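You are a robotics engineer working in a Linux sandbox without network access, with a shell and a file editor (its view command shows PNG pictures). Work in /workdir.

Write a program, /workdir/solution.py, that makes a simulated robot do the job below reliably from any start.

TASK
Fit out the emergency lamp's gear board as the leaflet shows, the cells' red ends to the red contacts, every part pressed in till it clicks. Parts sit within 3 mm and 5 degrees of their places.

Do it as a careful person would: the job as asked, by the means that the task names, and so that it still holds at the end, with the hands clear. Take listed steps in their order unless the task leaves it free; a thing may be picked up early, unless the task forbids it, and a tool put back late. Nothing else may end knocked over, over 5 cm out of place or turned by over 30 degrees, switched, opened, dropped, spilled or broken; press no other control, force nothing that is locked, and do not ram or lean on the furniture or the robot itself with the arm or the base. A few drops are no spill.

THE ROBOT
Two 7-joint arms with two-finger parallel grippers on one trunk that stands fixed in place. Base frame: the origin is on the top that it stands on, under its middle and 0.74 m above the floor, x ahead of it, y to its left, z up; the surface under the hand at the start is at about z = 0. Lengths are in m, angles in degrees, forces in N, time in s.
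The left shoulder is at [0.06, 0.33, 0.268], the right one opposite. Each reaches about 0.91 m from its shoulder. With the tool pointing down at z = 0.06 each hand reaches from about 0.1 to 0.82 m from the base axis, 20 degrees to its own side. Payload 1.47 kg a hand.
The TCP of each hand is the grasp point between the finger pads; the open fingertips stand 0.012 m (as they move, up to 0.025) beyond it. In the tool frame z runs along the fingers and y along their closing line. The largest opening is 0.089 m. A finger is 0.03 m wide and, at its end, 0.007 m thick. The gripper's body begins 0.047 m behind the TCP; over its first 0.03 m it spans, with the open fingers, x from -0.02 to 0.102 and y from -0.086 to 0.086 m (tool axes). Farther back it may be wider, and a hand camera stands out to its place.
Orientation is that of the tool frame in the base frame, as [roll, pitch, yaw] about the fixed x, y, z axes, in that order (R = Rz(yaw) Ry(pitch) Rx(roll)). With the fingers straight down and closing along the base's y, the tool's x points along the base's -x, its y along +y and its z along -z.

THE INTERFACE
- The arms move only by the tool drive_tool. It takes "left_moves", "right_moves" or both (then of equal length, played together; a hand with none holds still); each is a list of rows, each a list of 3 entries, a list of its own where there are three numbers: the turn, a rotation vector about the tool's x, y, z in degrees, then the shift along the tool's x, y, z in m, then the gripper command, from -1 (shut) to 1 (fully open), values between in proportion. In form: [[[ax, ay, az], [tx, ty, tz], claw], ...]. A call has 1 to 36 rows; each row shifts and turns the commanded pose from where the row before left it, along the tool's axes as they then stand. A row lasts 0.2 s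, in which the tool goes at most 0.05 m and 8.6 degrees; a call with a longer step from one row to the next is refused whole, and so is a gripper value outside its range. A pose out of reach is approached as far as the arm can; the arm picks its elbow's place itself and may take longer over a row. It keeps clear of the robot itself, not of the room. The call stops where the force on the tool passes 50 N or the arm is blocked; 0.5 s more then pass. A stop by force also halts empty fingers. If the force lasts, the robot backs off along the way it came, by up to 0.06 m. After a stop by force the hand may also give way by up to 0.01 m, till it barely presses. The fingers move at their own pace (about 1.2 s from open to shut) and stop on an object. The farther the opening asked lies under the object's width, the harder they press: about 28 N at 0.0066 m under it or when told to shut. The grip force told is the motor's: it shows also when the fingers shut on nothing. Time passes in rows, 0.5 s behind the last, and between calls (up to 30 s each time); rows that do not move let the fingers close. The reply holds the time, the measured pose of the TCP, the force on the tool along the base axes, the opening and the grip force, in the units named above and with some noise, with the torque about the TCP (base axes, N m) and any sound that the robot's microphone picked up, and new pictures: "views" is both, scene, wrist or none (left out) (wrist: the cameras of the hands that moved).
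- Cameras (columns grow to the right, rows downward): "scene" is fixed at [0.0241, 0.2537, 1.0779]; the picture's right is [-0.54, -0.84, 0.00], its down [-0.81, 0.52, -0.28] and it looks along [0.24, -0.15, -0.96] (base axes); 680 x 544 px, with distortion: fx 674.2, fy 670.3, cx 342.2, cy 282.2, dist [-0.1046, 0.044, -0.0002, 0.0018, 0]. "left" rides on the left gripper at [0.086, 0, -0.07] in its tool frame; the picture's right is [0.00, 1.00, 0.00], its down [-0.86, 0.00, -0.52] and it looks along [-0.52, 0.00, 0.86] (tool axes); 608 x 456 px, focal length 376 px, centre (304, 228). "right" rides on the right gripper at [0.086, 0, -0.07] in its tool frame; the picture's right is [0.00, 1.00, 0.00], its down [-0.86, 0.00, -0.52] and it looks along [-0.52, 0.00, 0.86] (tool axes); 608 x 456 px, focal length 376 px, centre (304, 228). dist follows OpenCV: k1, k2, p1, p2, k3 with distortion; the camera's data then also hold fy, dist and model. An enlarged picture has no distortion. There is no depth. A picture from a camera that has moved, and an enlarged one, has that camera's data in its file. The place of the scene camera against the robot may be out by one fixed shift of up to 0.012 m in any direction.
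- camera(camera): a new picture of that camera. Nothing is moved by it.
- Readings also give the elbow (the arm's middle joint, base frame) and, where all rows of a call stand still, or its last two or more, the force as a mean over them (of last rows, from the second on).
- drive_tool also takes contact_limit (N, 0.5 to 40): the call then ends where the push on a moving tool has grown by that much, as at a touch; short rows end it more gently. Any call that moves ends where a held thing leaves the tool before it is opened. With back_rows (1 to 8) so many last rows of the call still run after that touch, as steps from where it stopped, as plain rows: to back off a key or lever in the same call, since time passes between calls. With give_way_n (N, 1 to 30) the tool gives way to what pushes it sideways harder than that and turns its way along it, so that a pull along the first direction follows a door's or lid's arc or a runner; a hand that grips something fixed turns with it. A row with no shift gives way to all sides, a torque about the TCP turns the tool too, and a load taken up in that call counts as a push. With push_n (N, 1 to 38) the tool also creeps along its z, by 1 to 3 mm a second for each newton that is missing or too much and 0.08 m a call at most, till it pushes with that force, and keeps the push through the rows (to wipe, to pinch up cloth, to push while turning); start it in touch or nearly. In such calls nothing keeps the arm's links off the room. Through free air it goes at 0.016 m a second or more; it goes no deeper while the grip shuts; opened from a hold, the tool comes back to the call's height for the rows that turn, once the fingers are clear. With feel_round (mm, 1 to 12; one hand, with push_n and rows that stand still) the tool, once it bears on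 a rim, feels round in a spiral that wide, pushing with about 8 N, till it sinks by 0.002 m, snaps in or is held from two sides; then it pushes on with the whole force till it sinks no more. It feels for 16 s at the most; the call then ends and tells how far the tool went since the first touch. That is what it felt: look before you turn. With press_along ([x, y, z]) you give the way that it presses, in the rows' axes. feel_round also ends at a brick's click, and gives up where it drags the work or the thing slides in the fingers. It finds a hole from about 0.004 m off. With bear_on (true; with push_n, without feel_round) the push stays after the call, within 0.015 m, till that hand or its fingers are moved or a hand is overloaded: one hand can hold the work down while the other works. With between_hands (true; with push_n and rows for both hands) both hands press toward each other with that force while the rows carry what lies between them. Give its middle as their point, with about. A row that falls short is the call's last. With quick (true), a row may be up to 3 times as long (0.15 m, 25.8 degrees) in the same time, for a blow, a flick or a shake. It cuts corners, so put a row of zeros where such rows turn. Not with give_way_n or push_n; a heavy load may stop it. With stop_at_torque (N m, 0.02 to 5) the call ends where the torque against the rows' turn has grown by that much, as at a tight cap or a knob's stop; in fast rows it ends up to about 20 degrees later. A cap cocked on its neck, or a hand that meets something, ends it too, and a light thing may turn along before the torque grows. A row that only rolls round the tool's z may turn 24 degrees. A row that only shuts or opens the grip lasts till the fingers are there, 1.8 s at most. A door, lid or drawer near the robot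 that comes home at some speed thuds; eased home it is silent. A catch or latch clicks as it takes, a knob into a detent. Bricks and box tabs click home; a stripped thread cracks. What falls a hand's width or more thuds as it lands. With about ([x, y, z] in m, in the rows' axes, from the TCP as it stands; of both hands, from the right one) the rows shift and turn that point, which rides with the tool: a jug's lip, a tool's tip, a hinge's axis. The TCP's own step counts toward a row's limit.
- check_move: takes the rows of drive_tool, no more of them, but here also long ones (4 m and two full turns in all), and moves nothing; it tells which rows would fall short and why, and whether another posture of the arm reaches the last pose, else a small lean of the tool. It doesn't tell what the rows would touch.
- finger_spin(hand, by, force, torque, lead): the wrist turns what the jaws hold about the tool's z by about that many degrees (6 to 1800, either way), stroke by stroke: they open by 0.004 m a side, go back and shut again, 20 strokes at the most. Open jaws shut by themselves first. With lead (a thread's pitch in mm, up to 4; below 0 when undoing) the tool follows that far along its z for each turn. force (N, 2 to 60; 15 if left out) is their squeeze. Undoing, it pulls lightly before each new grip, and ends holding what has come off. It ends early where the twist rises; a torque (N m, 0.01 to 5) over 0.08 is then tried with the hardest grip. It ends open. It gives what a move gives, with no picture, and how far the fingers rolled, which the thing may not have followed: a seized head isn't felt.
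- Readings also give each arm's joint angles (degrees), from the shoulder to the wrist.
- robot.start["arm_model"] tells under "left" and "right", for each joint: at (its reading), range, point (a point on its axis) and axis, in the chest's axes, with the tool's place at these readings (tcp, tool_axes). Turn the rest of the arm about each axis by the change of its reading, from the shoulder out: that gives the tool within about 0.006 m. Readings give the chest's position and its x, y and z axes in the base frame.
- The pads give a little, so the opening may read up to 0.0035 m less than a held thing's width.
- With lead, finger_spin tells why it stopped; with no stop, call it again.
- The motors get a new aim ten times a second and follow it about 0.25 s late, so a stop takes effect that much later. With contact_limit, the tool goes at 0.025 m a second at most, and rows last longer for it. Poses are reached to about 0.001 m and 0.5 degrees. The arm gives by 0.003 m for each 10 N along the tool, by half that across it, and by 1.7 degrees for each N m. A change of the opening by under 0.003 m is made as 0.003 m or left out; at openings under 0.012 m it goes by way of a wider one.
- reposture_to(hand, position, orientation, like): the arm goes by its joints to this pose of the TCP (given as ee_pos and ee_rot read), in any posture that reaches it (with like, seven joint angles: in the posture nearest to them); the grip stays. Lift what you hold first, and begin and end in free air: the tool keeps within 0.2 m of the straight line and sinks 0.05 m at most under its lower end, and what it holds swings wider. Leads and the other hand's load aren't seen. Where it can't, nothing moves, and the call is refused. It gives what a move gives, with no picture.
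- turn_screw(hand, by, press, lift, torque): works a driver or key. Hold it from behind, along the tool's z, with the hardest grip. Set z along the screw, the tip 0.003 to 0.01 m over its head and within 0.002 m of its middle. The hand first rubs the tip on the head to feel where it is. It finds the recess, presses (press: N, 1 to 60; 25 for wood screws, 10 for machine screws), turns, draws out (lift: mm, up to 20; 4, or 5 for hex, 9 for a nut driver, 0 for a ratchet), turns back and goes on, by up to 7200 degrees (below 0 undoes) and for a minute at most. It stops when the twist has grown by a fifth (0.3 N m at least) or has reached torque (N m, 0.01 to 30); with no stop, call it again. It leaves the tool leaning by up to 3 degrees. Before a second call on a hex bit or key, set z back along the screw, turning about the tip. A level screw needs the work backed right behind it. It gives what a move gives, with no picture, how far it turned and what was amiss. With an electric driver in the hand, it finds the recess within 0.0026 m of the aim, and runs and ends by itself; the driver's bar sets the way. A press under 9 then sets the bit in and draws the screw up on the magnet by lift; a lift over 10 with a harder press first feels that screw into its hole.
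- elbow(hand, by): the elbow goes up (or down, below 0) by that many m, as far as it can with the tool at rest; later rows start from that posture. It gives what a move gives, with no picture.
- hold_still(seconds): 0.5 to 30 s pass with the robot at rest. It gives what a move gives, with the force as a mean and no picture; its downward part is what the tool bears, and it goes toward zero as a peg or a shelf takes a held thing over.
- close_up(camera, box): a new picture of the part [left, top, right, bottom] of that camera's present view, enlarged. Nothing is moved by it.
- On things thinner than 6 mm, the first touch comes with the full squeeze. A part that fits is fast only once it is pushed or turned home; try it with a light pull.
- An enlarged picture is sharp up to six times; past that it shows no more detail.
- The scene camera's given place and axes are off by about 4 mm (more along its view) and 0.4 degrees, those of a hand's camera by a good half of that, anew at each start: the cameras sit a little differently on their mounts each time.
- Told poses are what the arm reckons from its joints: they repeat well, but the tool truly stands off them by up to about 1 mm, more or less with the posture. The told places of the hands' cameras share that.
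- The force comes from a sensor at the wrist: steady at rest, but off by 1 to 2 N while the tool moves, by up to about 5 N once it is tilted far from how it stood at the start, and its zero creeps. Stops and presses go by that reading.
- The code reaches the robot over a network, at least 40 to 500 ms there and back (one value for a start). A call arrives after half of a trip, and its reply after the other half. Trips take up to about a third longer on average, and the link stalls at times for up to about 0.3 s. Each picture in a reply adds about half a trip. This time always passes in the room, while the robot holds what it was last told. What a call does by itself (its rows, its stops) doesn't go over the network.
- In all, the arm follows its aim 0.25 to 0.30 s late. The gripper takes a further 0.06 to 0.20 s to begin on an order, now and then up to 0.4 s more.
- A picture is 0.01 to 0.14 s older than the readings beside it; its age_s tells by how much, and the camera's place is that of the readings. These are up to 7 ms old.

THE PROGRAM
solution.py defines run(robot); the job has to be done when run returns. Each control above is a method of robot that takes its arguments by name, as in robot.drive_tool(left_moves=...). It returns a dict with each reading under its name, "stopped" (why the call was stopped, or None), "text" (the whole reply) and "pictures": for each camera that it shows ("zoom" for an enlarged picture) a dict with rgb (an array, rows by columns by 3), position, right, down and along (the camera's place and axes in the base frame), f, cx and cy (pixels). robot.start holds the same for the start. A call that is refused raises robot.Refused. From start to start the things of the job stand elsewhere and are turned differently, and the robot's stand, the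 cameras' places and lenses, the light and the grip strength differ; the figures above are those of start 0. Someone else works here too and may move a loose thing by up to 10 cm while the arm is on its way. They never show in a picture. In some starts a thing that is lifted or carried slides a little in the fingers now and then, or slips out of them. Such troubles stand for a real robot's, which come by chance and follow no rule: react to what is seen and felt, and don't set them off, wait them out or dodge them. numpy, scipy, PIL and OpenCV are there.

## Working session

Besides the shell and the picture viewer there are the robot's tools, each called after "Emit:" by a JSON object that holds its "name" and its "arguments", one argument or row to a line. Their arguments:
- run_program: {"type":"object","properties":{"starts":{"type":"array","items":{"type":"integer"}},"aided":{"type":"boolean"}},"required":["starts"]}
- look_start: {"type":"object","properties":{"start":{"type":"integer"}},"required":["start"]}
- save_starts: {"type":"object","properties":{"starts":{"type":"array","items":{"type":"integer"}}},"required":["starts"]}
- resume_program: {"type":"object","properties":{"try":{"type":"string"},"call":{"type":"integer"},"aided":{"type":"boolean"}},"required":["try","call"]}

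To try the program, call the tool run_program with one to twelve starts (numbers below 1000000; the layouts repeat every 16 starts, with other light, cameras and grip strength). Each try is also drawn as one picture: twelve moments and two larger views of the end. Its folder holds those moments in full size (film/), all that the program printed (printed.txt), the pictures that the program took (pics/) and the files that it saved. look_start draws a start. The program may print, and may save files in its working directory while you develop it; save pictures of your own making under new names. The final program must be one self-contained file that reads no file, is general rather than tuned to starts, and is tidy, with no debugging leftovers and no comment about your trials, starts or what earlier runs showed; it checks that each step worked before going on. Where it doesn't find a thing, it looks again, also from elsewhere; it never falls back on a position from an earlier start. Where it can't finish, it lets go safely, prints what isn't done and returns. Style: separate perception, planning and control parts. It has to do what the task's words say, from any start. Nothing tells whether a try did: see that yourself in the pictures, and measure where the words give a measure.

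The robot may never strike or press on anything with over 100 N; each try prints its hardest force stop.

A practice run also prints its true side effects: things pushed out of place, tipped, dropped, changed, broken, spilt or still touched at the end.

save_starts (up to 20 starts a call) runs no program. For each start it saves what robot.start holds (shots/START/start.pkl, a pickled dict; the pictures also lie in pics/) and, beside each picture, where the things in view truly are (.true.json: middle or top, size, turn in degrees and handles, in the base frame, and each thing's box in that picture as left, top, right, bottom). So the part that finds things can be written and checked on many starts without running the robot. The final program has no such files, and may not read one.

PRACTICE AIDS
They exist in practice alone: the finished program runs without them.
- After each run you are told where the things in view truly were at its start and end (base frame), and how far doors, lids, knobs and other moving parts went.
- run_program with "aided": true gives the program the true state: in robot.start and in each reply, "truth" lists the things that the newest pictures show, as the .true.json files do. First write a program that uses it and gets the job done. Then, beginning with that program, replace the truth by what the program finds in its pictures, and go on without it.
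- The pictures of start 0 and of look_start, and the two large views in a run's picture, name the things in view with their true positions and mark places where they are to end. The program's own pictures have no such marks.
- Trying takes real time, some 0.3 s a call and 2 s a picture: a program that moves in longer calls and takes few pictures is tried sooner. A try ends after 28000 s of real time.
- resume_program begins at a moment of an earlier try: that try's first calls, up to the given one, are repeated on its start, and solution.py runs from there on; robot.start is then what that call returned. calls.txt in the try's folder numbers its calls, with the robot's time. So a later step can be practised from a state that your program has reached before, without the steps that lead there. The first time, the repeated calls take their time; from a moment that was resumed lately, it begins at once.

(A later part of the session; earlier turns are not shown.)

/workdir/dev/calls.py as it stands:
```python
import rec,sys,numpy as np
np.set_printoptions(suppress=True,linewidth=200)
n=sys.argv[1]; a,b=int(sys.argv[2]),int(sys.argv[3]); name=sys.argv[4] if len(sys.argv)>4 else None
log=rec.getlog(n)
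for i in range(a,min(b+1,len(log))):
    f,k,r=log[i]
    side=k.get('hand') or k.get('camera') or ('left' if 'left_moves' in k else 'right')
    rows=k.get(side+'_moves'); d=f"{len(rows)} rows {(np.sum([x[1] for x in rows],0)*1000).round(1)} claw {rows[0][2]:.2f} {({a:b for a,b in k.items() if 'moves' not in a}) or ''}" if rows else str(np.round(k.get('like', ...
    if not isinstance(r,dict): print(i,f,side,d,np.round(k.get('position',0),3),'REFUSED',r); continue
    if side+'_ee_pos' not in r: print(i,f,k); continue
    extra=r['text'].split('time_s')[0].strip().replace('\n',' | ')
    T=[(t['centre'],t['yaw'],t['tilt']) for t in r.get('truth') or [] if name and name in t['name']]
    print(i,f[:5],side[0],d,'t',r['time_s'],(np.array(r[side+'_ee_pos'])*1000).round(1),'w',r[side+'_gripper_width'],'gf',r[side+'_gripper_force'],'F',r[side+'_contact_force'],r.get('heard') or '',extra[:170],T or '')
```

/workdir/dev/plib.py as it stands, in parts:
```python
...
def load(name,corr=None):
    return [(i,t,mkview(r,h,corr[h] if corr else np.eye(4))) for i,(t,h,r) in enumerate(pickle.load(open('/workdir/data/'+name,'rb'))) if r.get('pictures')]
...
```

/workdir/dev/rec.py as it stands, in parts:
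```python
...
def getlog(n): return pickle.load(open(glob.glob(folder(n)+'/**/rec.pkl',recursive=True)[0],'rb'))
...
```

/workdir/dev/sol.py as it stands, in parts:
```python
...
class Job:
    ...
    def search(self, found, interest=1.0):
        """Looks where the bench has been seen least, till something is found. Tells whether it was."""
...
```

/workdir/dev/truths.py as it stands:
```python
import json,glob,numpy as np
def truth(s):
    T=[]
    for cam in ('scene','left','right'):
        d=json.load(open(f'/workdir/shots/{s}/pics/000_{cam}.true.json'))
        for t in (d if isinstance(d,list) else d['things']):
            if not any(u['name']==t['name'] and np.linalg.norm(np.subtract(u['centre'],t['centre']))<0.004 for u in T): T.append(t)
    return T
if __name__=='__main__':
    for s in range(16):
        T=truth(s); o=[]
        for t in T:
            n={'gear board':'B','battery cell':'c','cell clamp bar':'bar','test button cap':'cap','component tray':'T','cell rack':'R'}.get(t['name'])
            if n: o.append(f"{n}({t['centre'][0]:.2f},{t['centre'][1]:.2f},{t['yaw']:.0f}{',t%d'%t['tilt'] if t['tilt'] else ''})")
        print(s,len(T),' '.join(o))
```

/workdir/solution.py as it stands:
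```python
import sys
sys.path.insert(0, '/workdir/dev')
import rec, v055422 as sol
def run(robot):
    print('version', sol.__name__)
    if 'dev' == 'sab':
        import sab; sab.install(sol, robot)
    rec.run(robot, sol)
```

```bash
cd /workdir/dev && python calls.py 27.28 357 383 cap | cut -c1-420; python calls.py 27.7 186 213 | cut -c1-420; ls *.py; cat ../runs/025_start12/solution.py | head -70
```

```text
357 repos r [ 16.  -2.  18.  91.   0.  89. -36.] t 514.1 [448.1 -63.7 402.5] w 0.0888 gf 0.0 F [-0.2, 0.4, -0.2]   [([0.118, 0.259, 0.007], 3.0, 0)]
358 repos r [-10. -33.  -0.  94.  -0. 119. -10.] t 516.3 [ 280.  -370.4  527.6] w 0.0888 gf 0.1 F [-0.2, 0.1, -0.3]   [([0.118, 0.259, 0.007], 3.0, 0)]
359 repos l [ 25. -10. -22. 108.   9. 116.  27.] t 517.9 [336.4 278.2 347.8] w 0.0883 gf 0.1 F [-0.4, 1.3, -1.0]   [([0.118, 0.259, 0.007], 3.0, 0)]
360 repos l [ 59.  14. -43. 121.  18. 113.  64.] t 519.5 [258.5 197.  200. ] w 0.0883 gf 0.0 F [-0.7, 1.5, -1.1]   [([0.118, 0.259, 0.007], 3.0, 0)]
361 repos l [ 93.  37. -64. 135.  27. 110. 100.] t 521.0 [161.6 207.9 118.8] w 0.0883 gf 0.1 F [-1.1, 1.5, -1.6]   [([0.118, 0.259, 0.007], 3.0, 0)]
362 repos l [127.  61. -85. 148.  36. 107. 137.] t 522.5 [132.3 249.8  93.5] w 0.0883 gf 0.1 F [-0.8, 0.9, -1.5]   [([0.118, 0.259, 0.007], 3.0, 0)]
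363 drive l 1 rows [ 0. -0. -0.] claw -0.32  t 524.1 [132.4 249.7  93.6] w 0.03 gf 0.1 F [-0.9, 1.0, -1.0]   [([0.118, 0.259, 0.007], 3.0, 0)]
364 drive l 1 rows [ 0. -0. -0.] claw -0.32 {'views': 'wrist'} t 524.9 [132.3 249.8  93.6] w 0.03 gf 0.0 F [-1.0, 1.1, -1.0]   [([0.118, 0.259, 0.007], 3.0, 0)]
365 drive l 1 rows [0.7 0.7 1.3] claw -0.32  t 530.0 [131.4 250.6  93.9] w 0.03 gf 0.1 F [-1.1, 1.2, -1.1]   [([0.118, 0.259, 0.007], 3.0, 0)]
366 drive l 4 rows [-31.9  -0.2  18.4] claw -0.32 {'contact_limit': 5} t 530.8 [131.5 250.5  93.9] w 0.03 gf 0.1 F [-0.9, 1.1, -1.2]   [([0.118, 0.259, 0.007], 3.0, 0)]
367 repos l [110.  48. -77. 142.  47. 117. 114.] t 542.9 [118.1 155.9 105.9] w 0.03 gf 0.1 F [-1.3, 1.3, -1.2]   [([0.118, 0.259, 0.007], 3.0, 0)]
368 repos l [ 89.  19. -42. 149.  35. 104.  76.] t 544.4 [ 33.9 175.7 131.6] w 0.03 gf 0.0 F [-0.9, 0.9, -1.5]   [([0.118, 0.259, 0.007], 3.0, 0)]
369 repos l [ 68. -10.  -8. 156.  24.  92.  38.] t 546.0 [ 22.8 187.5 143.5] w 0.03 gf 0.1 F [-1.3, 1.1, -1.4]   [([0.118, 0.259, 0.007], 3.0, 0)]
370 repos l [ 39. -34.  19. 169.   7.  74. -11.] t 547.7 [133.  231.9  97.3] w 0.03 gf 0.0 F [-0.9, 1.2, -0.8]   [([0.118, 0.259, 0.007], 3.0, 0)]
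371 drive l 1 rows [-0.  0.  0.] claw -0.32 {'views': 'wrist'} t 548.5 [133.1 232.   97.3] w 0.03 gf 0.0 F [-0.8, 0.9, -1.0]   [([0.118, 0.259, 0.007], 3.0, 0)]
372 repos l [ 61.  -7.  -9. 151.  14.  93.  45.] t 554.8 [ 83.2 196.  141. ] w 0.03 gf 0.0 F [-0.8, 1.2, -1.2]   [([0.118, 0.259, 0.007], 3.0, 0)]
373 repos l [ 83.  19. -38. 134.  21. 112. 101.] t 556.7 [111.4 167.7 159.6] w 0.03 gf 0.0 F [-1.2, 1.1, -1.2]   [([0.118, 0.259, 0.007], 3.0, 0)]
374 repos l [105.  34. -61. 142.  26. 106. 123.] t 558.0 [104.9 214.2 110.4] w 0.03 gf 0.1 F [-1.1, 1.1, -0.9]   [([0.118, 0.259, 0.007], 3.0, 0)]
375 reposture_to left [127.  48. -84. 150.  31. 100. 145.] [0.132 0.25  0.094] REFUSED it found no way there; nothing moved
376 repos l [ 74.   2. -21. 140.  15. 106. 107.] t 571.8 [ 89.4 178.5 177.3] w 0.03 gf 0.1 F [-0.9, 0.6, -2.0]   [([0.118, 0.259, 0.007], 3.0, 0)]
377 repos l [ 29. -33.  11. 169.   9.  74.   0.] t 574.6 [144.9 241.5  96.9] w 0.03 gf 0.1 F [-0.7, 1.0, -0.6]   [([0.118, 0.259, 0.007], 3.0, 0)]
378 drive l 1 rows [-0. -0.  0.] claw -0.32 {'views': 'wrist'} t 575.5 [144.9 241.3  97.1] w 0.03 gf 0.1 F [-0.6, 1.1, -0.7]   [([0.118, 0.259, 0.007], 3.0, 0)]
379 drive l 1 rows [-2.9  0.3  1.6] claw -0.32  t 586.5 [142.5 243.5  97.1] w 0.03 gf 0.0 F [-0.7, 0.9, -0.8]   [([0.118, 0.259, 0.007], 3.0, 0)]
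380 drive l 7 rows [31.7 -0.2 55.4] claw -0.32 {'contact_limit': 5} t 589.7 [141.9 243.   33.7] w 0.03 gf 0.1 F [-0.4, 0.7, -1.0]   [([0.118, 0.259, 0.007], 3.0, 0)]
381 drive l 5 rows [-21.7   0.1  12.4] claw -0.32 {'contact_limit': 5} t 591.3 [125.8 253.7  33.4] w 0.03 gf 0.0 F [-0.4, 0.4, -1.4]   [([0.118, 0.259, 0.007], 3.0, 0)]
382 drive l 4 rows [-31.4   0.  -55.4] claw -0.32  t 603.2 [125.9 253.6  33.4] w 0.03 gf 0.1 F [-0.3, 0.5, -1.3]   [([0.118, 0.259, 0.007], 3.0, 0)]
383 drive l 4 rows [-31.4   0.  -55.4] claw -0.32  t 614.8 [126.  253.6  33.4] w 0.03 gf 0.1 F [-0.3, 0.3, -1.4]   [([0.118, 0.259, 0.007], 3.0, 0)]
186 repos r [ 65. -26. -10. 127.   5.  83. -76.] t 337.8 [230.8 -49.  312.9] w 0.0887 gf 0.0 F [0.9, 0.1, 0.5]   
187 repos r [ 79.   8. -14.  96.   2.  71. -19.] t 339.9 [273.1 167.8 310.6] w 0.0887 gf 0.0 F [0.1, 0.2, 0.1]   
188 reposture_to right [ 94.  42. -17.  64.  -1.  60.  38.] [0.182 0.382 0.233] REFUSED it found no way there; nothing moved
189 reposture_to right [ 84.  41.  -0.  64. -14.  61.  44.] [0.182 0.382 0.233] REFUSED it found no way there; nothing moved
190 repos r [ 69.  22.   5.  78. -18.  72.  42.] t 344.1 [302.1 246.2 318.5] w 0.0887 gf 0.1 F [-0.3, 0.6, 0.4]   
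191 reposture_to right [ 73.  42.  18.  63. -28.  63.  50.] [0.182 0.382 0.233] REFUSED it found no way there; nothing moved
192 repos r [ 95.  35. -30.  75.   1.  60.  47.] t 346.7 [297.1 309.5 252.4] w 0.0887 gf 0.0 F [-0.1, 0.8, 0.5]   
193 reposture_to right [110.  49. -48.  63.  26.  63.  26.] [0.182 0.382 0.233] REFUSED it found no way there; nothing moved
194 repos r [119.  43. -65.  61.  32.  80.  48.] t 349.5 [172.  325.9 352.4] w 0.0887 gf 0.0 F [0.0, 0.4, 0.0]   
195 reposture_to right [116.  56. -64.  62.  42.  67.  20.] [0.182 0.382 0.233] REFUSED it found no way there; nothing moved
196 repos r [102.  21. -45.  64.  31. 104.  54.] t 352.2 [169.3 196.7 424.1] w 0.0887 gf 0.0 F [0.7, 0.5, 0.0]   
197 repos r [ 65.   3. -30.  74.  21. 109.  33.] t 354.0 [359.5  -6.5 474.1] w 0.0887 gf 0.0 F [1.2, 0.3, 0.3]   
198 repos r [ 27. -15. -15.  84.  10. 114.  11.] t 356.5 [ 378.1 -226.4  512.3] w 0.0887 gf 0.2 F [0.5, 0.4, 0.2]   
199 repos r [-10. -33.  -0.  94.  -0. 119. -10.] t 358.3 [ 279.6 -369.5  528.3] w 0.0887 gf 0.1 F [0.2, 0.3, 0.5]   
200 repos l [-13. -70.   4. 133.  -0. 108.   8.] t 360.1 [186.1 347.9 407.6] w 0.0885 gf 0.1 F [-0.3, 0.3, 0.1]   
201 reposture_to left [ -18. -107.    9.  173.   -0.   97.   26.] [0.182 0.382 0.233] REFUSED it found no way there; nothing moved
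202 reposture_to left [   0. -105.    3.  172.  -11.   99.   42.] [0.182 0.382 0.233] REFUSED it found no way there; nothing moved
203 repos l [-25. -46.  18. 137.  -1.  76.  25.] t 363.6 [359.7 377.5 349.5] w 0.0885 gf 0.0 F [-0.1, 0.4, -0.1]   
204 repos l [-36. -23.  33. 140.  -2.  43.  42.] t 365.2 [481.8 381.7 233.1] w 0.0885 gf 0.0 F [0.2, 0.6, 0.1]   
205 drive l 1 rows [ 0. -0.  0.] claw 1.00 {'views': 'wrist'} t 366.3 [481.7 381.8 233.4] w 0.0885 gf 0.1 F [0.2, 0.2, 0.0]   
206 repos l [-22. -28.  16. 117.  -1.  81.  16.] t 368.8 [427.8 373.4 392.8] w 0.0885 gf 0.1 F [-0.3, 0.0, -0.1]   
207 repos l [-10. -33.  -0.  94.  -0. 119. -10.] t 370.6 [279.4 370.  528.5] w 0.0885 gf 0.0 F [-0.1, 0.2, 0.1]   
208 repos r [ 17.   1.  27.  86. -40. 102.  13.] t 372.6 [ 486.4 -153.6  458.3] w 0.0887 gf 0.1 F [1.1, 0.9, 1.6]   
209 repos r [ 43.  35.  55.  77. -80.  86.  35.] t 374.5 [352.8 275.  343. ] w 0.0887 gf 0.1 F [-0.7, 1.7, 0.2]   
210 reposture_to right [ 53.  57.  67.  60. -68.  79.  62.] [0.182 0.382 0.233] REFUSED it found no way there; nothing moved
211 repos r [ 17.  -5.  25. 118. -40.  67.  11.] t 377.1 [ 492.5 -116.8  296.8] w 0.0887 gf 0.1 F [0.3, 0.6, 1.4]   
212 repos r [ -9. -47.  -6. 160.   0.  47. -14.] t 379.0 [ 374.1 -399.5  232.9] w 0.0887 gf 0.0 F [-0.7, 0.6, 0.1]   
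213 drive r 1 rows [0. 0. 0.] claw 1.00 {'views': 'wrist'} t 380.8 [ 374.3 -399.5  233.1] w 0.0887 gf 0.1 F [-0.2, 0.7, 0.4]   
_e.py
a.py
arm_ov.py
boardfit.py
cal_board.py
cal_parts.py
cal_parts2.py
calib.py
calls.py
cols.py
e1.py
e2.py
ed.py
fit0.py
flib.py
g2.py
g3.py
g4.py
g5.py
g6.py
g7.py
grab.py
grabf.py
guard.py
he.py
mkcase.py
mont.py
ortho.py
plib.py
rec.py
rect.py
rp.py
sab.py
sab026.py
show.py
sol.py
t1.py
t10.py
t11.py
t12.py
t13.py
t14.py
t15.py
t16.py
t17.py
t18.py
t19.py
t2.py
t20.py
t21.py
t22.py
t3.py
t4.py
t5.py
t6.py
t7.py
t8.py
t9.py
truths.py
v010907.py
v013144.py
v021343.py
v032418.py
v055422.py
vlib.py
vprobe.py
wb.py
xlib.py
import sys,pickle
sys.path.insert(0,'/workdir/dev')
import vprobe as sol
from vprobe import *
def run(robot):
    job=Job(robot); P=job.planner; out=[]
    for arm in job.arms: job.bench.take_in(arm.first_view(),P.robot_balls(arm))
    L,R=job.arms; job.bench.walls[:]=0.65,0.6; foot=L.chain.shoulder*[1,1,0]
    for arm in (R,L):
      for az in (-12,-52):
        x,y,_=foot+0.15*np.array([np.cos(az*DEG),np.sin(az*DEG),0])
        for lean,rel in [(l,r+180*(l>0)) for l in (-30,-15,15,30,45,60) for r in (-30,0,30)]:
                tool=hand_pose((x,y,0.11),(az+rel)*DEG,lean*DEG)
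                p=P.posture(arm,tool,finger_balls(0.032))
                if not p: continue
                try:
                    job.go(arm,p[0]); arm.set_opening(0.032)
                except Setback as e:
                    print('setback',e); continue
                for z in (0.025,0.05,0.075,0.10):
                    a=shift(x,y,z)@shift(*-place_of(arm.aim))@arm.aim
                    goal=foot+[0,0,z]
                    b=shift(*(goal-place_of(a)))@a
                    rows=[[(s[3:]/DEG).tolist(),s[:3].tolist(),2*0.032/FULL_OPENING-1] for s in (pose_step(inverse(arm.aim)@a),pose_step(inverse(a)@b))]
                    r=robot.check_move(**{arm.side+'_moves':rows})
                    out.append((arm.side,arm.joints,P.other(arm).joints,a,b,r['text']))
                pickle.dump(out,open('probe.pkl','wb'))
```

```bash
cd /workdir/dev && python - <<'EOF'
import rec
for n,idx in (('27.20',(377,378)),('27.28',(366,381,382))):
    log=rec.getlog(n)
    for i in idx:
        t=log[i][2]['text']; print(n,i,[l for l in t.split('\n') if not l.startswith('right') and not l.startswith('chest') and not l.startswith('left_t')and not l.startswith('left_g')]); print()
EOF
cat guard.py | head -60; python - <<'EOF'
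import pickle,glob,numpy as np
for f in glob.glob('/workdir/runs/02[45]_start12/probe.pkl'):
    d=pickle.load(open(f,'rb')); print(f,len(d)); print(d[0][-1][:700])
EOF
```

```text
27.20 377 ['time_s: 601.3', 'left_ee_pos: [0.1619, 0.3135, 0.0323]', 'left_ee_rot: [179.8, 29.6, 0.9]', 'left_contact_force: [-0.2, 0.0, -0.3]', 'left_joint angles: [5.5, -21.8, -1.7, 176.1, 2.5, 55.1, 3.0]', 'left_elbow: [-0.0001, 0.3369, 0.5601]', "left hand out of reach, approached as far as the arm can: row 4 (row 4: the arm would meet the robot's body; short by 0.004 m and 0.0 degrees)", "left joints allow a turn about the tool's z of: [20.0, 0.0]"]

27.20 378 ['time_s: 618.3', 'left_ee_pos: [0.162, 0.3136, 0.0323]', 'left_ee_rot: [179.8, 29.6, 0.9]', 'left_contact_force: [-0.1, 0.0, -0.4]', 'left_joint angles: [5.5, -21.7, -1.7, 176.1, 2.5, 55.1, 3.0]', 'left_elbow: [0.0009, 0.3369, 0.5599]', "left hand out of reach, approached as far as the arm can: row 1 (row 1: the arm would meet the robot's body; short by 0.016 m and 0.0 degrees)", "left joints allow a turn about the tool's z of: [20.0, 0.0]"]

27.28 366 ['time_s: 530.8', 'left_ee_pos: [0.1315, 0.2505, 0.0939]', 'left_ee_rot: [179.0, -60.0, 150.8]', 'left_contact_force: [-0.9, 1.1, -1.2]', 'left_joint angles: [127.3, 61.0, -84.9, 148.5, 36.1, 107.2, 137.3]', 'left_elbow: [-0.0551, 0.0932, 0.4062]', "left hand out of reach, approached as far as the arm can: row 1 (row 1: the arm would meet the robot's body; short by 0.009 m and 0.0 degrees)", "left joints allow a turn about the tool's z of: [0.0, -40.0]"]

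27.28 381 ['time_s: 591.3', 'left_ee_pos: [0.1258, 0.2537, 0.0334]', 'left_ee_rot: [-180.0, 29.5, -33.7]', 'left_contact_force: [-0.4, 0.4, -1.4]', 'left_joint angles: [31.1, -23.6, 13.4, 176.7, 11.3, 56.4, -0.5]', 'left_elbow: [-0.0071, 0.3562, 0.5571]', "left hand out of reach, approached as far as the arm can: row 5 (row 5: the arm would meet the robot's body; short by 0.005 m and 0.0 degrees)", "left joints allow a turn about the tool's z of: [40.0, 0.0]"]

27.28 382 ['time_s: 603.2', 'left_ee_pos: [0.1259, 0.2536, 0.0334]', 'left_ee_rot: [-180.0, 29.5, -33.7]', 'left_contact_force: [-0.3, 0.5, -1.3]', 'left_joint angles: [31.1, -23.6, 13.4, 176.7, 11.3, 56.4, -0.5]', 'left_elbow: [-0.0071, 0.3562, 0.5571]', "left hand out of reach, approached as far as the arm can: row 1 (row 1: the arm would meet the robot's body; short by 0.016 m and 0.0 degrees)", "left joints allow a turn about the tool's z of: [40.0, 0.0]"]

import rec,glob,pickle,sys,numpy as np,re
from sol import *
import sol
np.set_printoptions(suppress=True,linewidth=220)
ok=[];bad=[]
for d in sorted(glob.glob('/workdir/runs/*')):
    f=glob.glob(d+'/**/rec.pkl',recursive=True)
    if not f: continue
    try: log=pickle.load(open(f[0],'rb'))
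    except Exception as e: continue
    if 'arm_model' not in log[0][2]: continue
    start=log[0][2]; last=start
    for i,(fn,k,r) in enumerate(log):
        side=k.get('hand') or ('left' if 'left_moves' in k else 'right' if 'right_moves' in k else None)
        if not side: continue
        o='left' if side=='right' else 'right'
        if isinstance(r,str):
            if fn=='reposture_to' and 'like' in k: bad.append((d[14:],i,side,np.array(k['like'],float),np.array(last[o+'_joint angles']),'refused '+r[:40],np.array(last[side+'_joint angles'])))
            continue
        if side+'_joint angles' not in r: continue
        last=r
        m=re.search(r'out of reach.*',r['text'])
        (bad if m else ok).append((d[14:],i,side,np.array(r[side+'_joint angles']),np.array(r[o+'_joint angles']),m.group(0)[50:] if m else fn,r[side+'_gripper_width']))
pickle.dump((ok,bad,start),open('/workdir/data/guard.pkl','wb'))
print(len(ok))
seen=set()
for b in bad:
    key=(b[0],tuple(b[3].round(0)))
    if key in seen: continue
    seen.add(key); ch=Chain(b[2],start); print(b[0],b[1],b[2],b[3].round(0),(ch.tool(b[3]*DEG)[:3,3]*1000).round(),b[5][:110],b[6].round() if 'refused' in b[5] else '')
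/workdir/runs/025_start12/probe.pkl 208
right hand would fall short: row 2 (row 2: the arm would meet the robot's body; short by 0.104 m and 0.0 degrees; no clear posture reaches the last pose from here)
/workdir/runs/024_start12/probe.pkl 306
right hand would fall short: row 2 (row 2: the arm would meet the other arm; short by 0.144 m and 0.0 degrees; no clear posture reaches the last pose from here)
```

```bash
cd /workdir/dev && cat > g8.py <<'EOF'
from plib import *
import glob,re,collections
tab=collections.defaultdict(dict)
for f in sorted(glob.glob('/workdir/runs/02[45]_start12/probe.pkl')):
    for side,j,oj,a,b,t in pickle.load(open(f,'rb')):
        m=re.search(r'row (\d): ([^;]*); short by ([\d.]+)',t)
        if not m: continue
        foot=np.array([0.06,0.33]); az=np.degrees(np.arctan2(*(a[:2,3]-foot)[::-1]))
        lean=np.degrees(np.arcsin(a[2,0])); hd=np.degrees(np.arctan2(a[1,0],a[0,0]))
        key=(f[14:17],side,round(az),round(lean),round((hd-az+180)%360-180))
        tab[key][round(a[2,3]*1000)]=(m.group(1),m.group(2)[-4:],round(float(m.group(3))*1000))
for k,v in tab.items(): print(k,' '.join(f"{z}:{x[2] if x[0]=='2' else 'X'}{x[1][-1]}" for z,x in v.items()))
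EOF
python g8.py | awk '{printf "%-75s%s", $0, (NR%2?"":"\n")}'
```

```text
('024', 'right', -43, 0, 43) 30:128m 100:130m                              ('024', 'right', -43, 0, 88) 30:154y 100:144m                              
('024', 'right', -43, 0, 133) 30:144m 100:152m                             ('024', 'right', -43, 0, 178) 30:184y 100:180m                             
('024', 'right', -43, 0, -137) 30:143m 100:136y                            ('024', 'right', -43, 0, -92) 30:154y 100:140y                             
('024', 'right', -43, 0, -47) 30:147m 100:130m                             ('024', 'right', -43, 0, -2) 30:128m 100:130m                              
('024', 'right', -43, -30, 43) 30:106y 100:116y                            ('024', 'right', -43, -30, 88) 30:146y 100:128d                            
('024', 'right', -43, -30, 133) 30:171y 100:149d                           ('024', 'right', -43, -30, -92) 30:154y 100:166m                           
('024', 'right', -43, -30, -47) 30:112y 100:116y                           ('024', 'right', -43, -30, -2) 30:100y 100:111y                            
('024', 'right', -43, 30, 88) 30:154y 100:180m                             ('024', 'right', -43, 30, 133) 30:115y 100:116m                            
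('024', 'right', -43, 30, 178) 30:124y 100:119m                            ('024', 'right', -43, 30, -137) 30:118y 100:130m                           
('024', 'right', -43, 30, -92) 30:146y 100:128d                            ('024', 'right', -43, 30, -47) 30:182m 100:147d                            
('024', 'left', -37, 0, 37) 30:180) 100:143)                               ('024', 'left', -37, 0, -143) 30:187) 100:158y                             
('024', 'left', -37, -30, 82) 30:140y 100:121y                             ('024', 'left', -37, -30, -98) 30:157) 100:145y                            
('024', 'left', -37, -30, -53) 30:119y 100:118y                            ('024', 'left', -37, -30, -8) 30:105y 100:115y                             
('024', 'left', -37, 30, 82) 30:157) 100:145y                              ('024', 'left', -37, 30, 127) 30:123y 100:124y                             
('024', 'left', -37, 30, 172) 30:136y 100:121y                             ('024', 'left', -37, 30, -143) 30:123y 100:121y                            
('024', 'left', -37, 30, -98) 30:140y 100:121y                             ('024', 'left', -61, 0, 61) 30:80y 100:45y                                 
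('024', 'left', -61, 0, 106) 30:63y 100:47y                                ('024', 'left', -61, 0, 151) 30:74y 100:38y                                
('024', 'left', -61, 0, -164) 30:99y 100:70y                               ('024', 'left', -61, 0, -119) 30:80y 100:46y                               
('024', 'left', -61, 0, -74) 30:126y 100:106y                              ('024', 'left', -61, 0, -29) 30:74y 100:25y                                
('024', 'left', -61, 0, 16) 30:99y 100:70y                                 ('024', 'left', -61, -30, 61) 30:75y 100:49y                               
('024', 'left', -61, -30, 106) 30:63y 100:45y                              ('024', 'left', -61, -30, -119) 30:113y 100:80y                            
('024', 'left', -61, -30, -74) 30:179y 100:134y                            ('024', 'left', -61, -30, -29) 30:105y 100:78y                             
('024', 'left', -61, -30, 16) 30:91y 100:67y                               ('024', 'left', -61, 30, 61) 30:109y 100:92y                               
('024', 'left', -61, 30, 106) 30:137y 100:112y                             ('024', 'left', -61, 30, 151) 30:102y 100:75y                              
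('024', 'left', -61, 30, -164) 30:91y 100:66y                              ('024', 'left', -61, 30, -119) 30:75y 100:49y                              
('024', 'left', -61, 30, -74) 30:63y 100:45y                               ('025', 'right', -12, -30, -30) 25:104y 50:116y 75:116y 100:116y           
('025', 'right', -12, -30, 0) 25:95y 50:108y 75:108y 100:108y              ('025', 'right', -12, -15, -30) 25:108y 50:111y 75:113y 100:113m           
('025', 'right', -12, -15, 0) 25:104y 50:104y 75:103y 100:103m             ('025', 'right', -12, -15, 30) 25:108y 50:113y 75:114y 100:114y            
('025', 'right', -12, 15, 150) 25:144y 50:144y 75:139y 100:138m            ('025', 'right', -12, 15, -150) 25:138y 50:138y 75:135y 100:132m           
('025', 'right', -12, 30, 150) 25:122y 50:122y 75:117m 100:116m            ('025', 'right', -12, 30, 180) 25:123y 50:123y 75:119m 100:119m            
('025', 'right', -12, 45, 150) 25:104y 50:118y 75:118y 100:115y            ('025', 'right', -12, 45, 180) 25:96y 50:110y 75:110y 100:107y             
('025', 'right', -12, 60, 150) 25:108y 50:120y 75:120y 100:113y            ('025', 'right', -12, 60, 180) 25:100y 50:111y 75:111y 100:105y            
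('025', 'right', -52, -30, -30) 25:95y 50:109y 75:109y 100:109m            ('025', 'right', -52, -30, 0) 25:91y 50:105y 75:105y 100:105y              
('025', 'right', -52, -30, 30) 25:101y 50:111y 75:111y 100:111y            ('025', 'right', -52, -15, -30) 25:113m 50:117m 75:123m 100:130m           
('025', 'right', -52, -15, 0) 25:98m 50:102m 75:109m 100:129m              ('025', 'right', -52, -15, 30) 25:102y 50:108y 75:108y 100:124m            
('025', 'right', -52, 15, 150) 25:141y 50:141y 75:136y 100:135m            ('025', 'right', -52, 45, 150) 25:96y 50:111y 75:111y 100:120m             
('025', 'right', -52, 45, 180) 25:91y 50:107y 75:107y 100:127m             ('025', 'right', -52, 45, -150) 25:101y 50:114y 75:114y 100:123m           
('025', 'right', -52, 60, 180) 25:95y 50:108y 75:108y 100:100m             ('025', 'right', -52, 60, -150) 25:104y 50:114y 75:114y 100:108y           
('025', 'left', -12, -30, -30) 25:104y 50:117y 75:117y 100:117y            ('025', 'left', -12, -30, 0) 25:95y 50:109y 75:109y 100:109y               
('025', 'left', -12, -30, 30) 25:106y 50:117y 75:117y 100:117y             ('025', 'left', -12, -15, -30) 25:113) 50:112y 75:113y 100:113y            
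('025', 'left', -12, -15, 0) 25:113y 50:105y 75:104y 100:107y              ('025', 'left', -12, -15, 30) 25:117y 50:113y 75:128y 100:114y             
('025', 'left', -12, 15, 150) 25:149y 50:149y 75:141y 100:139y             ('025', 'left', -12, 30, 150) 25:122y 50:122y 75:121y 100:117y             
('025', 'left', -12, 30, -150) 25:120y 50:120y 75:118y 100:117y            ('025', 'left', -12, 45, 150) 25:104y 50:120y 75:120y 100:115y             
('025', 'left', -12, 45, 180) 25:96y 50:111y 75:111y 100:107y              ('025', 'left', -12, 45, -150) 25:112) 50:120y 75:120y 100:116y            
('025', 'left', -12, 60, 150) 25:108y 50:120y 75:120y 100:114y             ('025', 'left', -12, 60, 180) 25:100y 50:112y 75:112y 100:105y             
('025', 'left', -52, -30, -30) 25:95y 50:109y 75:109y 100:109y             ('025', 'left', -52, -30, 0) 25:91y 50:105y 75:105y 100:105y               
('025', 'left', -52, -30, 30) 25:101y 50:111y 75:111y 100:111y             ('025', 'left', -52, -15, -30) 25:118) 50:103) 75:104y 100:113y            
('025', 'left', -52, -15, 0) 25:113y 50:98y 75:100y 100:104y               ('025', 'left', -52, -15, 30) 25:117y 50:108y 75:108y 100:109y             
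('025', 'left', -52, 15, 150) 25:143) 50:141) 75:141y 100:141y             ('025', 'left', -52, 30, 150) 25:118y 50:118y 75:122y 100:116y             
('025', 'left', -52, 30, -150) 25:111y 50:116y 75:118y 100:117y            ('025', 'left', -52, 45, 150) 25:95y 50:111y 75:111y 100:108y              
('025', 'left', -52, 45, -150) 25:101y 50:114y 75:114y 100:110y            ('025', 'left', -52, 60, 150) 25:98y 50:112y 75:112y 100:114y              
('025', 'left', -52, 60, 180) 25:95y 50:108y 75:108y 100:100y              
```

```bash
cd /workdir/dev && python guard.py | cut -c1-210 | tail -42; cat g7.py | head -50
```

```text
15110
023_start3 100 right [66. 56. 14. 62.  6. 86. 37.] [155. 247.  58.] w 9 (row 9: the arm would meet the robot's body; short by 0.005 m and 0.0 degrees) 
023_start3 105 right [65. 52. 15. 63.  7. 90. 38.] [151. 244.  97.] refused it found no way there; nothing moved [65. 52. 15. 58.  7. 94. 39.]
023_start4 201 right [ -18.  -72.   -8.  163.   11.   95. -110.] [ 200. -326.  233.] refused it found no way there; nothing moved [ -22.  -38.  -34.  143.   -7.   86. -136.]
023_start4 244 right [ 83. -66. -51. 176. -33.  94.  32.] [ 111. -286.   93.] refused it found no way there; nothing moved [ 61. -32. -21. 147.  -4.  78. -33.]
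023_start7 63 right [66. 51. 14. 71.  5. 84. 30.] [152. 217.  53.] w 11 (row 11: the arm would meet the robot's body; short by 0.005 m and 0.0 degrees) 
023_start7 71 right [67. 42. 12. 87.  0. 64. 32.] [164. 228.  43.] w 12 (row 12: the arm would meet the robot's body; short by 0.005 m and 0.0 degrees) 
023_start7 79 right [67. 42. 13. 86.  0. 66. 33.] [161. 232.  53.] w 10 (row 10: the arm would meet the robot's body; short by 0.004 m and 0.0 degrees) 
023_start7 87 right [65. 52. 15. 70.  4. 85. 32.] [148. 221.  59.] w 9 (row 9: the arm would meet the robot's body; short by 0.004 m and 0.0 degrees) 
023_start7 95 right [67. 43. 13. 85. -1. 66. 33.] [163. 236.  53.] w 10 (row 10: the arm would meet the robot's body; short by 0.003 m and 0.0 degrees) 
023_start7 104 right [  64.   42.   17.   86.   -3.   66. -145.] [159. 232.  53.] w 10 (row 10: the arm would meet the robot's body; short by 0.005 m and 0.0 degrees) 
023_start7 112 right [  63.   44.   18.   84.   -4.   67. -145.] [164. 237.  52.] w 10 (row 10: the arm would meet the robot's body; short by 0.004 m and 0.0 degrees) 
023_start7 120 right [  62.   45.   20.   82.   -6.   68. -144.] [169. 241.  51.] w 10 (row 10: the arm would meet the robot's body; short by 0.005 m and 0.0 degrees) 
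023_start7 129 right [68. 44. 11. 83.  1. 68. 32.] [167. 240.  52.] w 11 (row 11: the arm would meet the robot's body; short by 0.005 m and 0.0 degrees) 
026_start0 32 right [ 75.  32.   0.  97.  -4.  53. -70.] [216. 234.  87.] w 3 (row 3: the arm would meet the robot's body; short by 0.004 m and 0.0 degrees) 
026_start0 34 right [ 76.  32.   0.  97.  -4.  53. -70.] [215. 234.  87.] w 1 (row 1: the arm would meet the robot's body; short by 0.013 m and 0.0 degrees) 
026_start2 157 right [ 94.  42. -17.  64.  -1.  60.  38.] [182. 382. 233.] refused it found no way there; nothing moved [ 59.  -1. -20. 108.  -3.  72. -29.]
026_start8 425 left [-58. -78.  13. 166.  -7.  87.  80.] [118. 482. 233.] refused it found no way there; nothing moved [-34. -55.   6. 130.  -4. 103.  36.]
027_start20 357 left [105.  56. -85. 150.  31. 100. 135.] [161. 310.  94.] refused it found no way there; nothing moved [ 73.  20. -70. 142.  16. 107.  62.]
027_start20 359 left [106.  71. -85. 149.  36. 108. 125.] [161. 310.  94.] refused it found no way there; nothing moved [100.  56. -82. 139.  12. 102.  84.]
027_start20 360 left [103.  35. -84. 152.  20.  91. 151.] [161. 310.  94.] refused it found no way there; nothing moved [100.  56. -82. 139.  12. 102.  84.]
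027_start20 362 left [107.  86. -85. 147.  40. 116. 115.] [161. 310.  94.] refused it found no way there; nothing moved [102.  84. -86. 145.  38. 117. 109.]
027_start20 370 left [102.  23. -85. 152.  14.  88. 161.] [161. 309.  94.] refused it found no way there; nothing moved [ 72.  10. -45. 143.   8.  88. 133.]
027_start20 377 left [  6. -22.  -2. 176.   2.  55.   3.] [162. 314.  32.] w 4 (row 4: the arm would meet the robot's body; short by 0.004 m and 0.0 degrees) 
027_start28 366 left [127.  61. -85. 148.  36. 107. 137.] [131. 251.  93.] w 1 (row 1: the arm would meet the robot's body; short by 0.009 m and 0.0 degrees) 
027_start28 375 left [127.  48. -84. 150.  31. 100. 145.] [132. 250.  94.] refused it found no way there; nothing moved [104.  32. -60. 142.  26. 105. 125.]
027_start28 381 left [ 31. -24.  13. 177.  11.  56.  -0.] [125. 254.  33.] w 5 (row 5: the arm would meet the robot's body; short by 0.005 m and 0.0 degrees) 
027_start7 188 right [ 94.  42. -17.  64.  -1.  60.  38.] [182. 382. 233.] refused it found no way there; nothing moved [ 73.   8.  -7.  96.   1.  71. -18.]
027_start7 189 right [ 84.  41.  -0.  64. -14.  61.  44.] [182. 382. 233.] refused it found no way there; nothing moved [ 73.   8.  -7.  96.   1.  71. -18.]
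027_start7 191 right [ 73.  42.  18.  63. -28.  63.  50.] [182. 382. 233.] refused it found no way there; nothing moved [ 69.  22.   5.  77. -18.  73.  42.]
027_start7 193 right [110.  49. -48.  63.  26.  63.  26.] [182. 382. 233.] refused it found no way there; nothing moved [ 93.  34. -28.  75.  -0.  60.  48.]
027_start7 195 right [116.  56. -64.  62.  42.  67.  20.] [182. 382. 233.] refused it found no way there; nothing moved [118.  41. -62.  61.  29.  79.  50.]
027_start7 201 left [ -18. -107.    9.  173.   -0.   97.   26.] [182. 382. 233.] refused it found no way there; nothing moved [-14. -70.   4. 134.  -0. 108.   8.]
027_start7 202 left [   0. -105.    3.  172.  -11.   99.   42.] [182. 382. 233.] refused it found no way there; nothing moved [-14. -70.   4. 134.  -0. 108.   8.]
027_start7 210 right [ 53.  57.  67.  60. -68.  79.  62.] [182. 382. 233.] refused it found no way there; nothing moved [ 42.  36.  56.  77. -81.  87.  35.]
from plib import *
from truths import truth
class R:
    def __init__(s,n): s.start=pickle.load(open(f'/workdir/shots/{n}/start.pkl','rb'))
for n in (4,12):
    job=Job(R(n)); P=job.planner; b=job.bench; b.walls[:]=0.7,0.6
    T=true_things(truth(n)); b.board=[t for t in T if t.kind.is_board][0]; b.loose=[t for t in T if not t.kind.is_board]
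    cap=b.parts(BUTTON_CAP)[0]; res=[]
    for g in grasps_of(cap):
        if not P.hand_fits(g.pose,0.03,[cap]): continue
        for a in job.arms:
            q=a.chain.postures(g.pose)
            if not len(q): continue
            up,ok=a.chain.followed(q,at_carry_height(g.pose,0.03))
            lo=P.room(a,q,finger_balls(0.03),hand_floor=-1); hi=P.room(a,up,finger_balls(0.03))
            r=np.minimum(lo,hi)[:,3:6].min(1)-1*~ok-1*(lo[:,0]<0); k=r.argmax()
            res.append((r[k],a.side,g.lean/DEG,g.cost,heading_of(g.pose)/DEG,(place_of(g.pose)*1000).round(),(q[k]/DEG).round(),(lo[k,3:6]*1000).round(),(hi[k,3:6]*1000).round()))
    print(n)
    for r in sorted(res,key=lambda r:-r[0])[:12]: print('  ',round(r[0]*1000),r[1],round(r[2]),round(r[3],1),round(r[4]),*r[5:])
```

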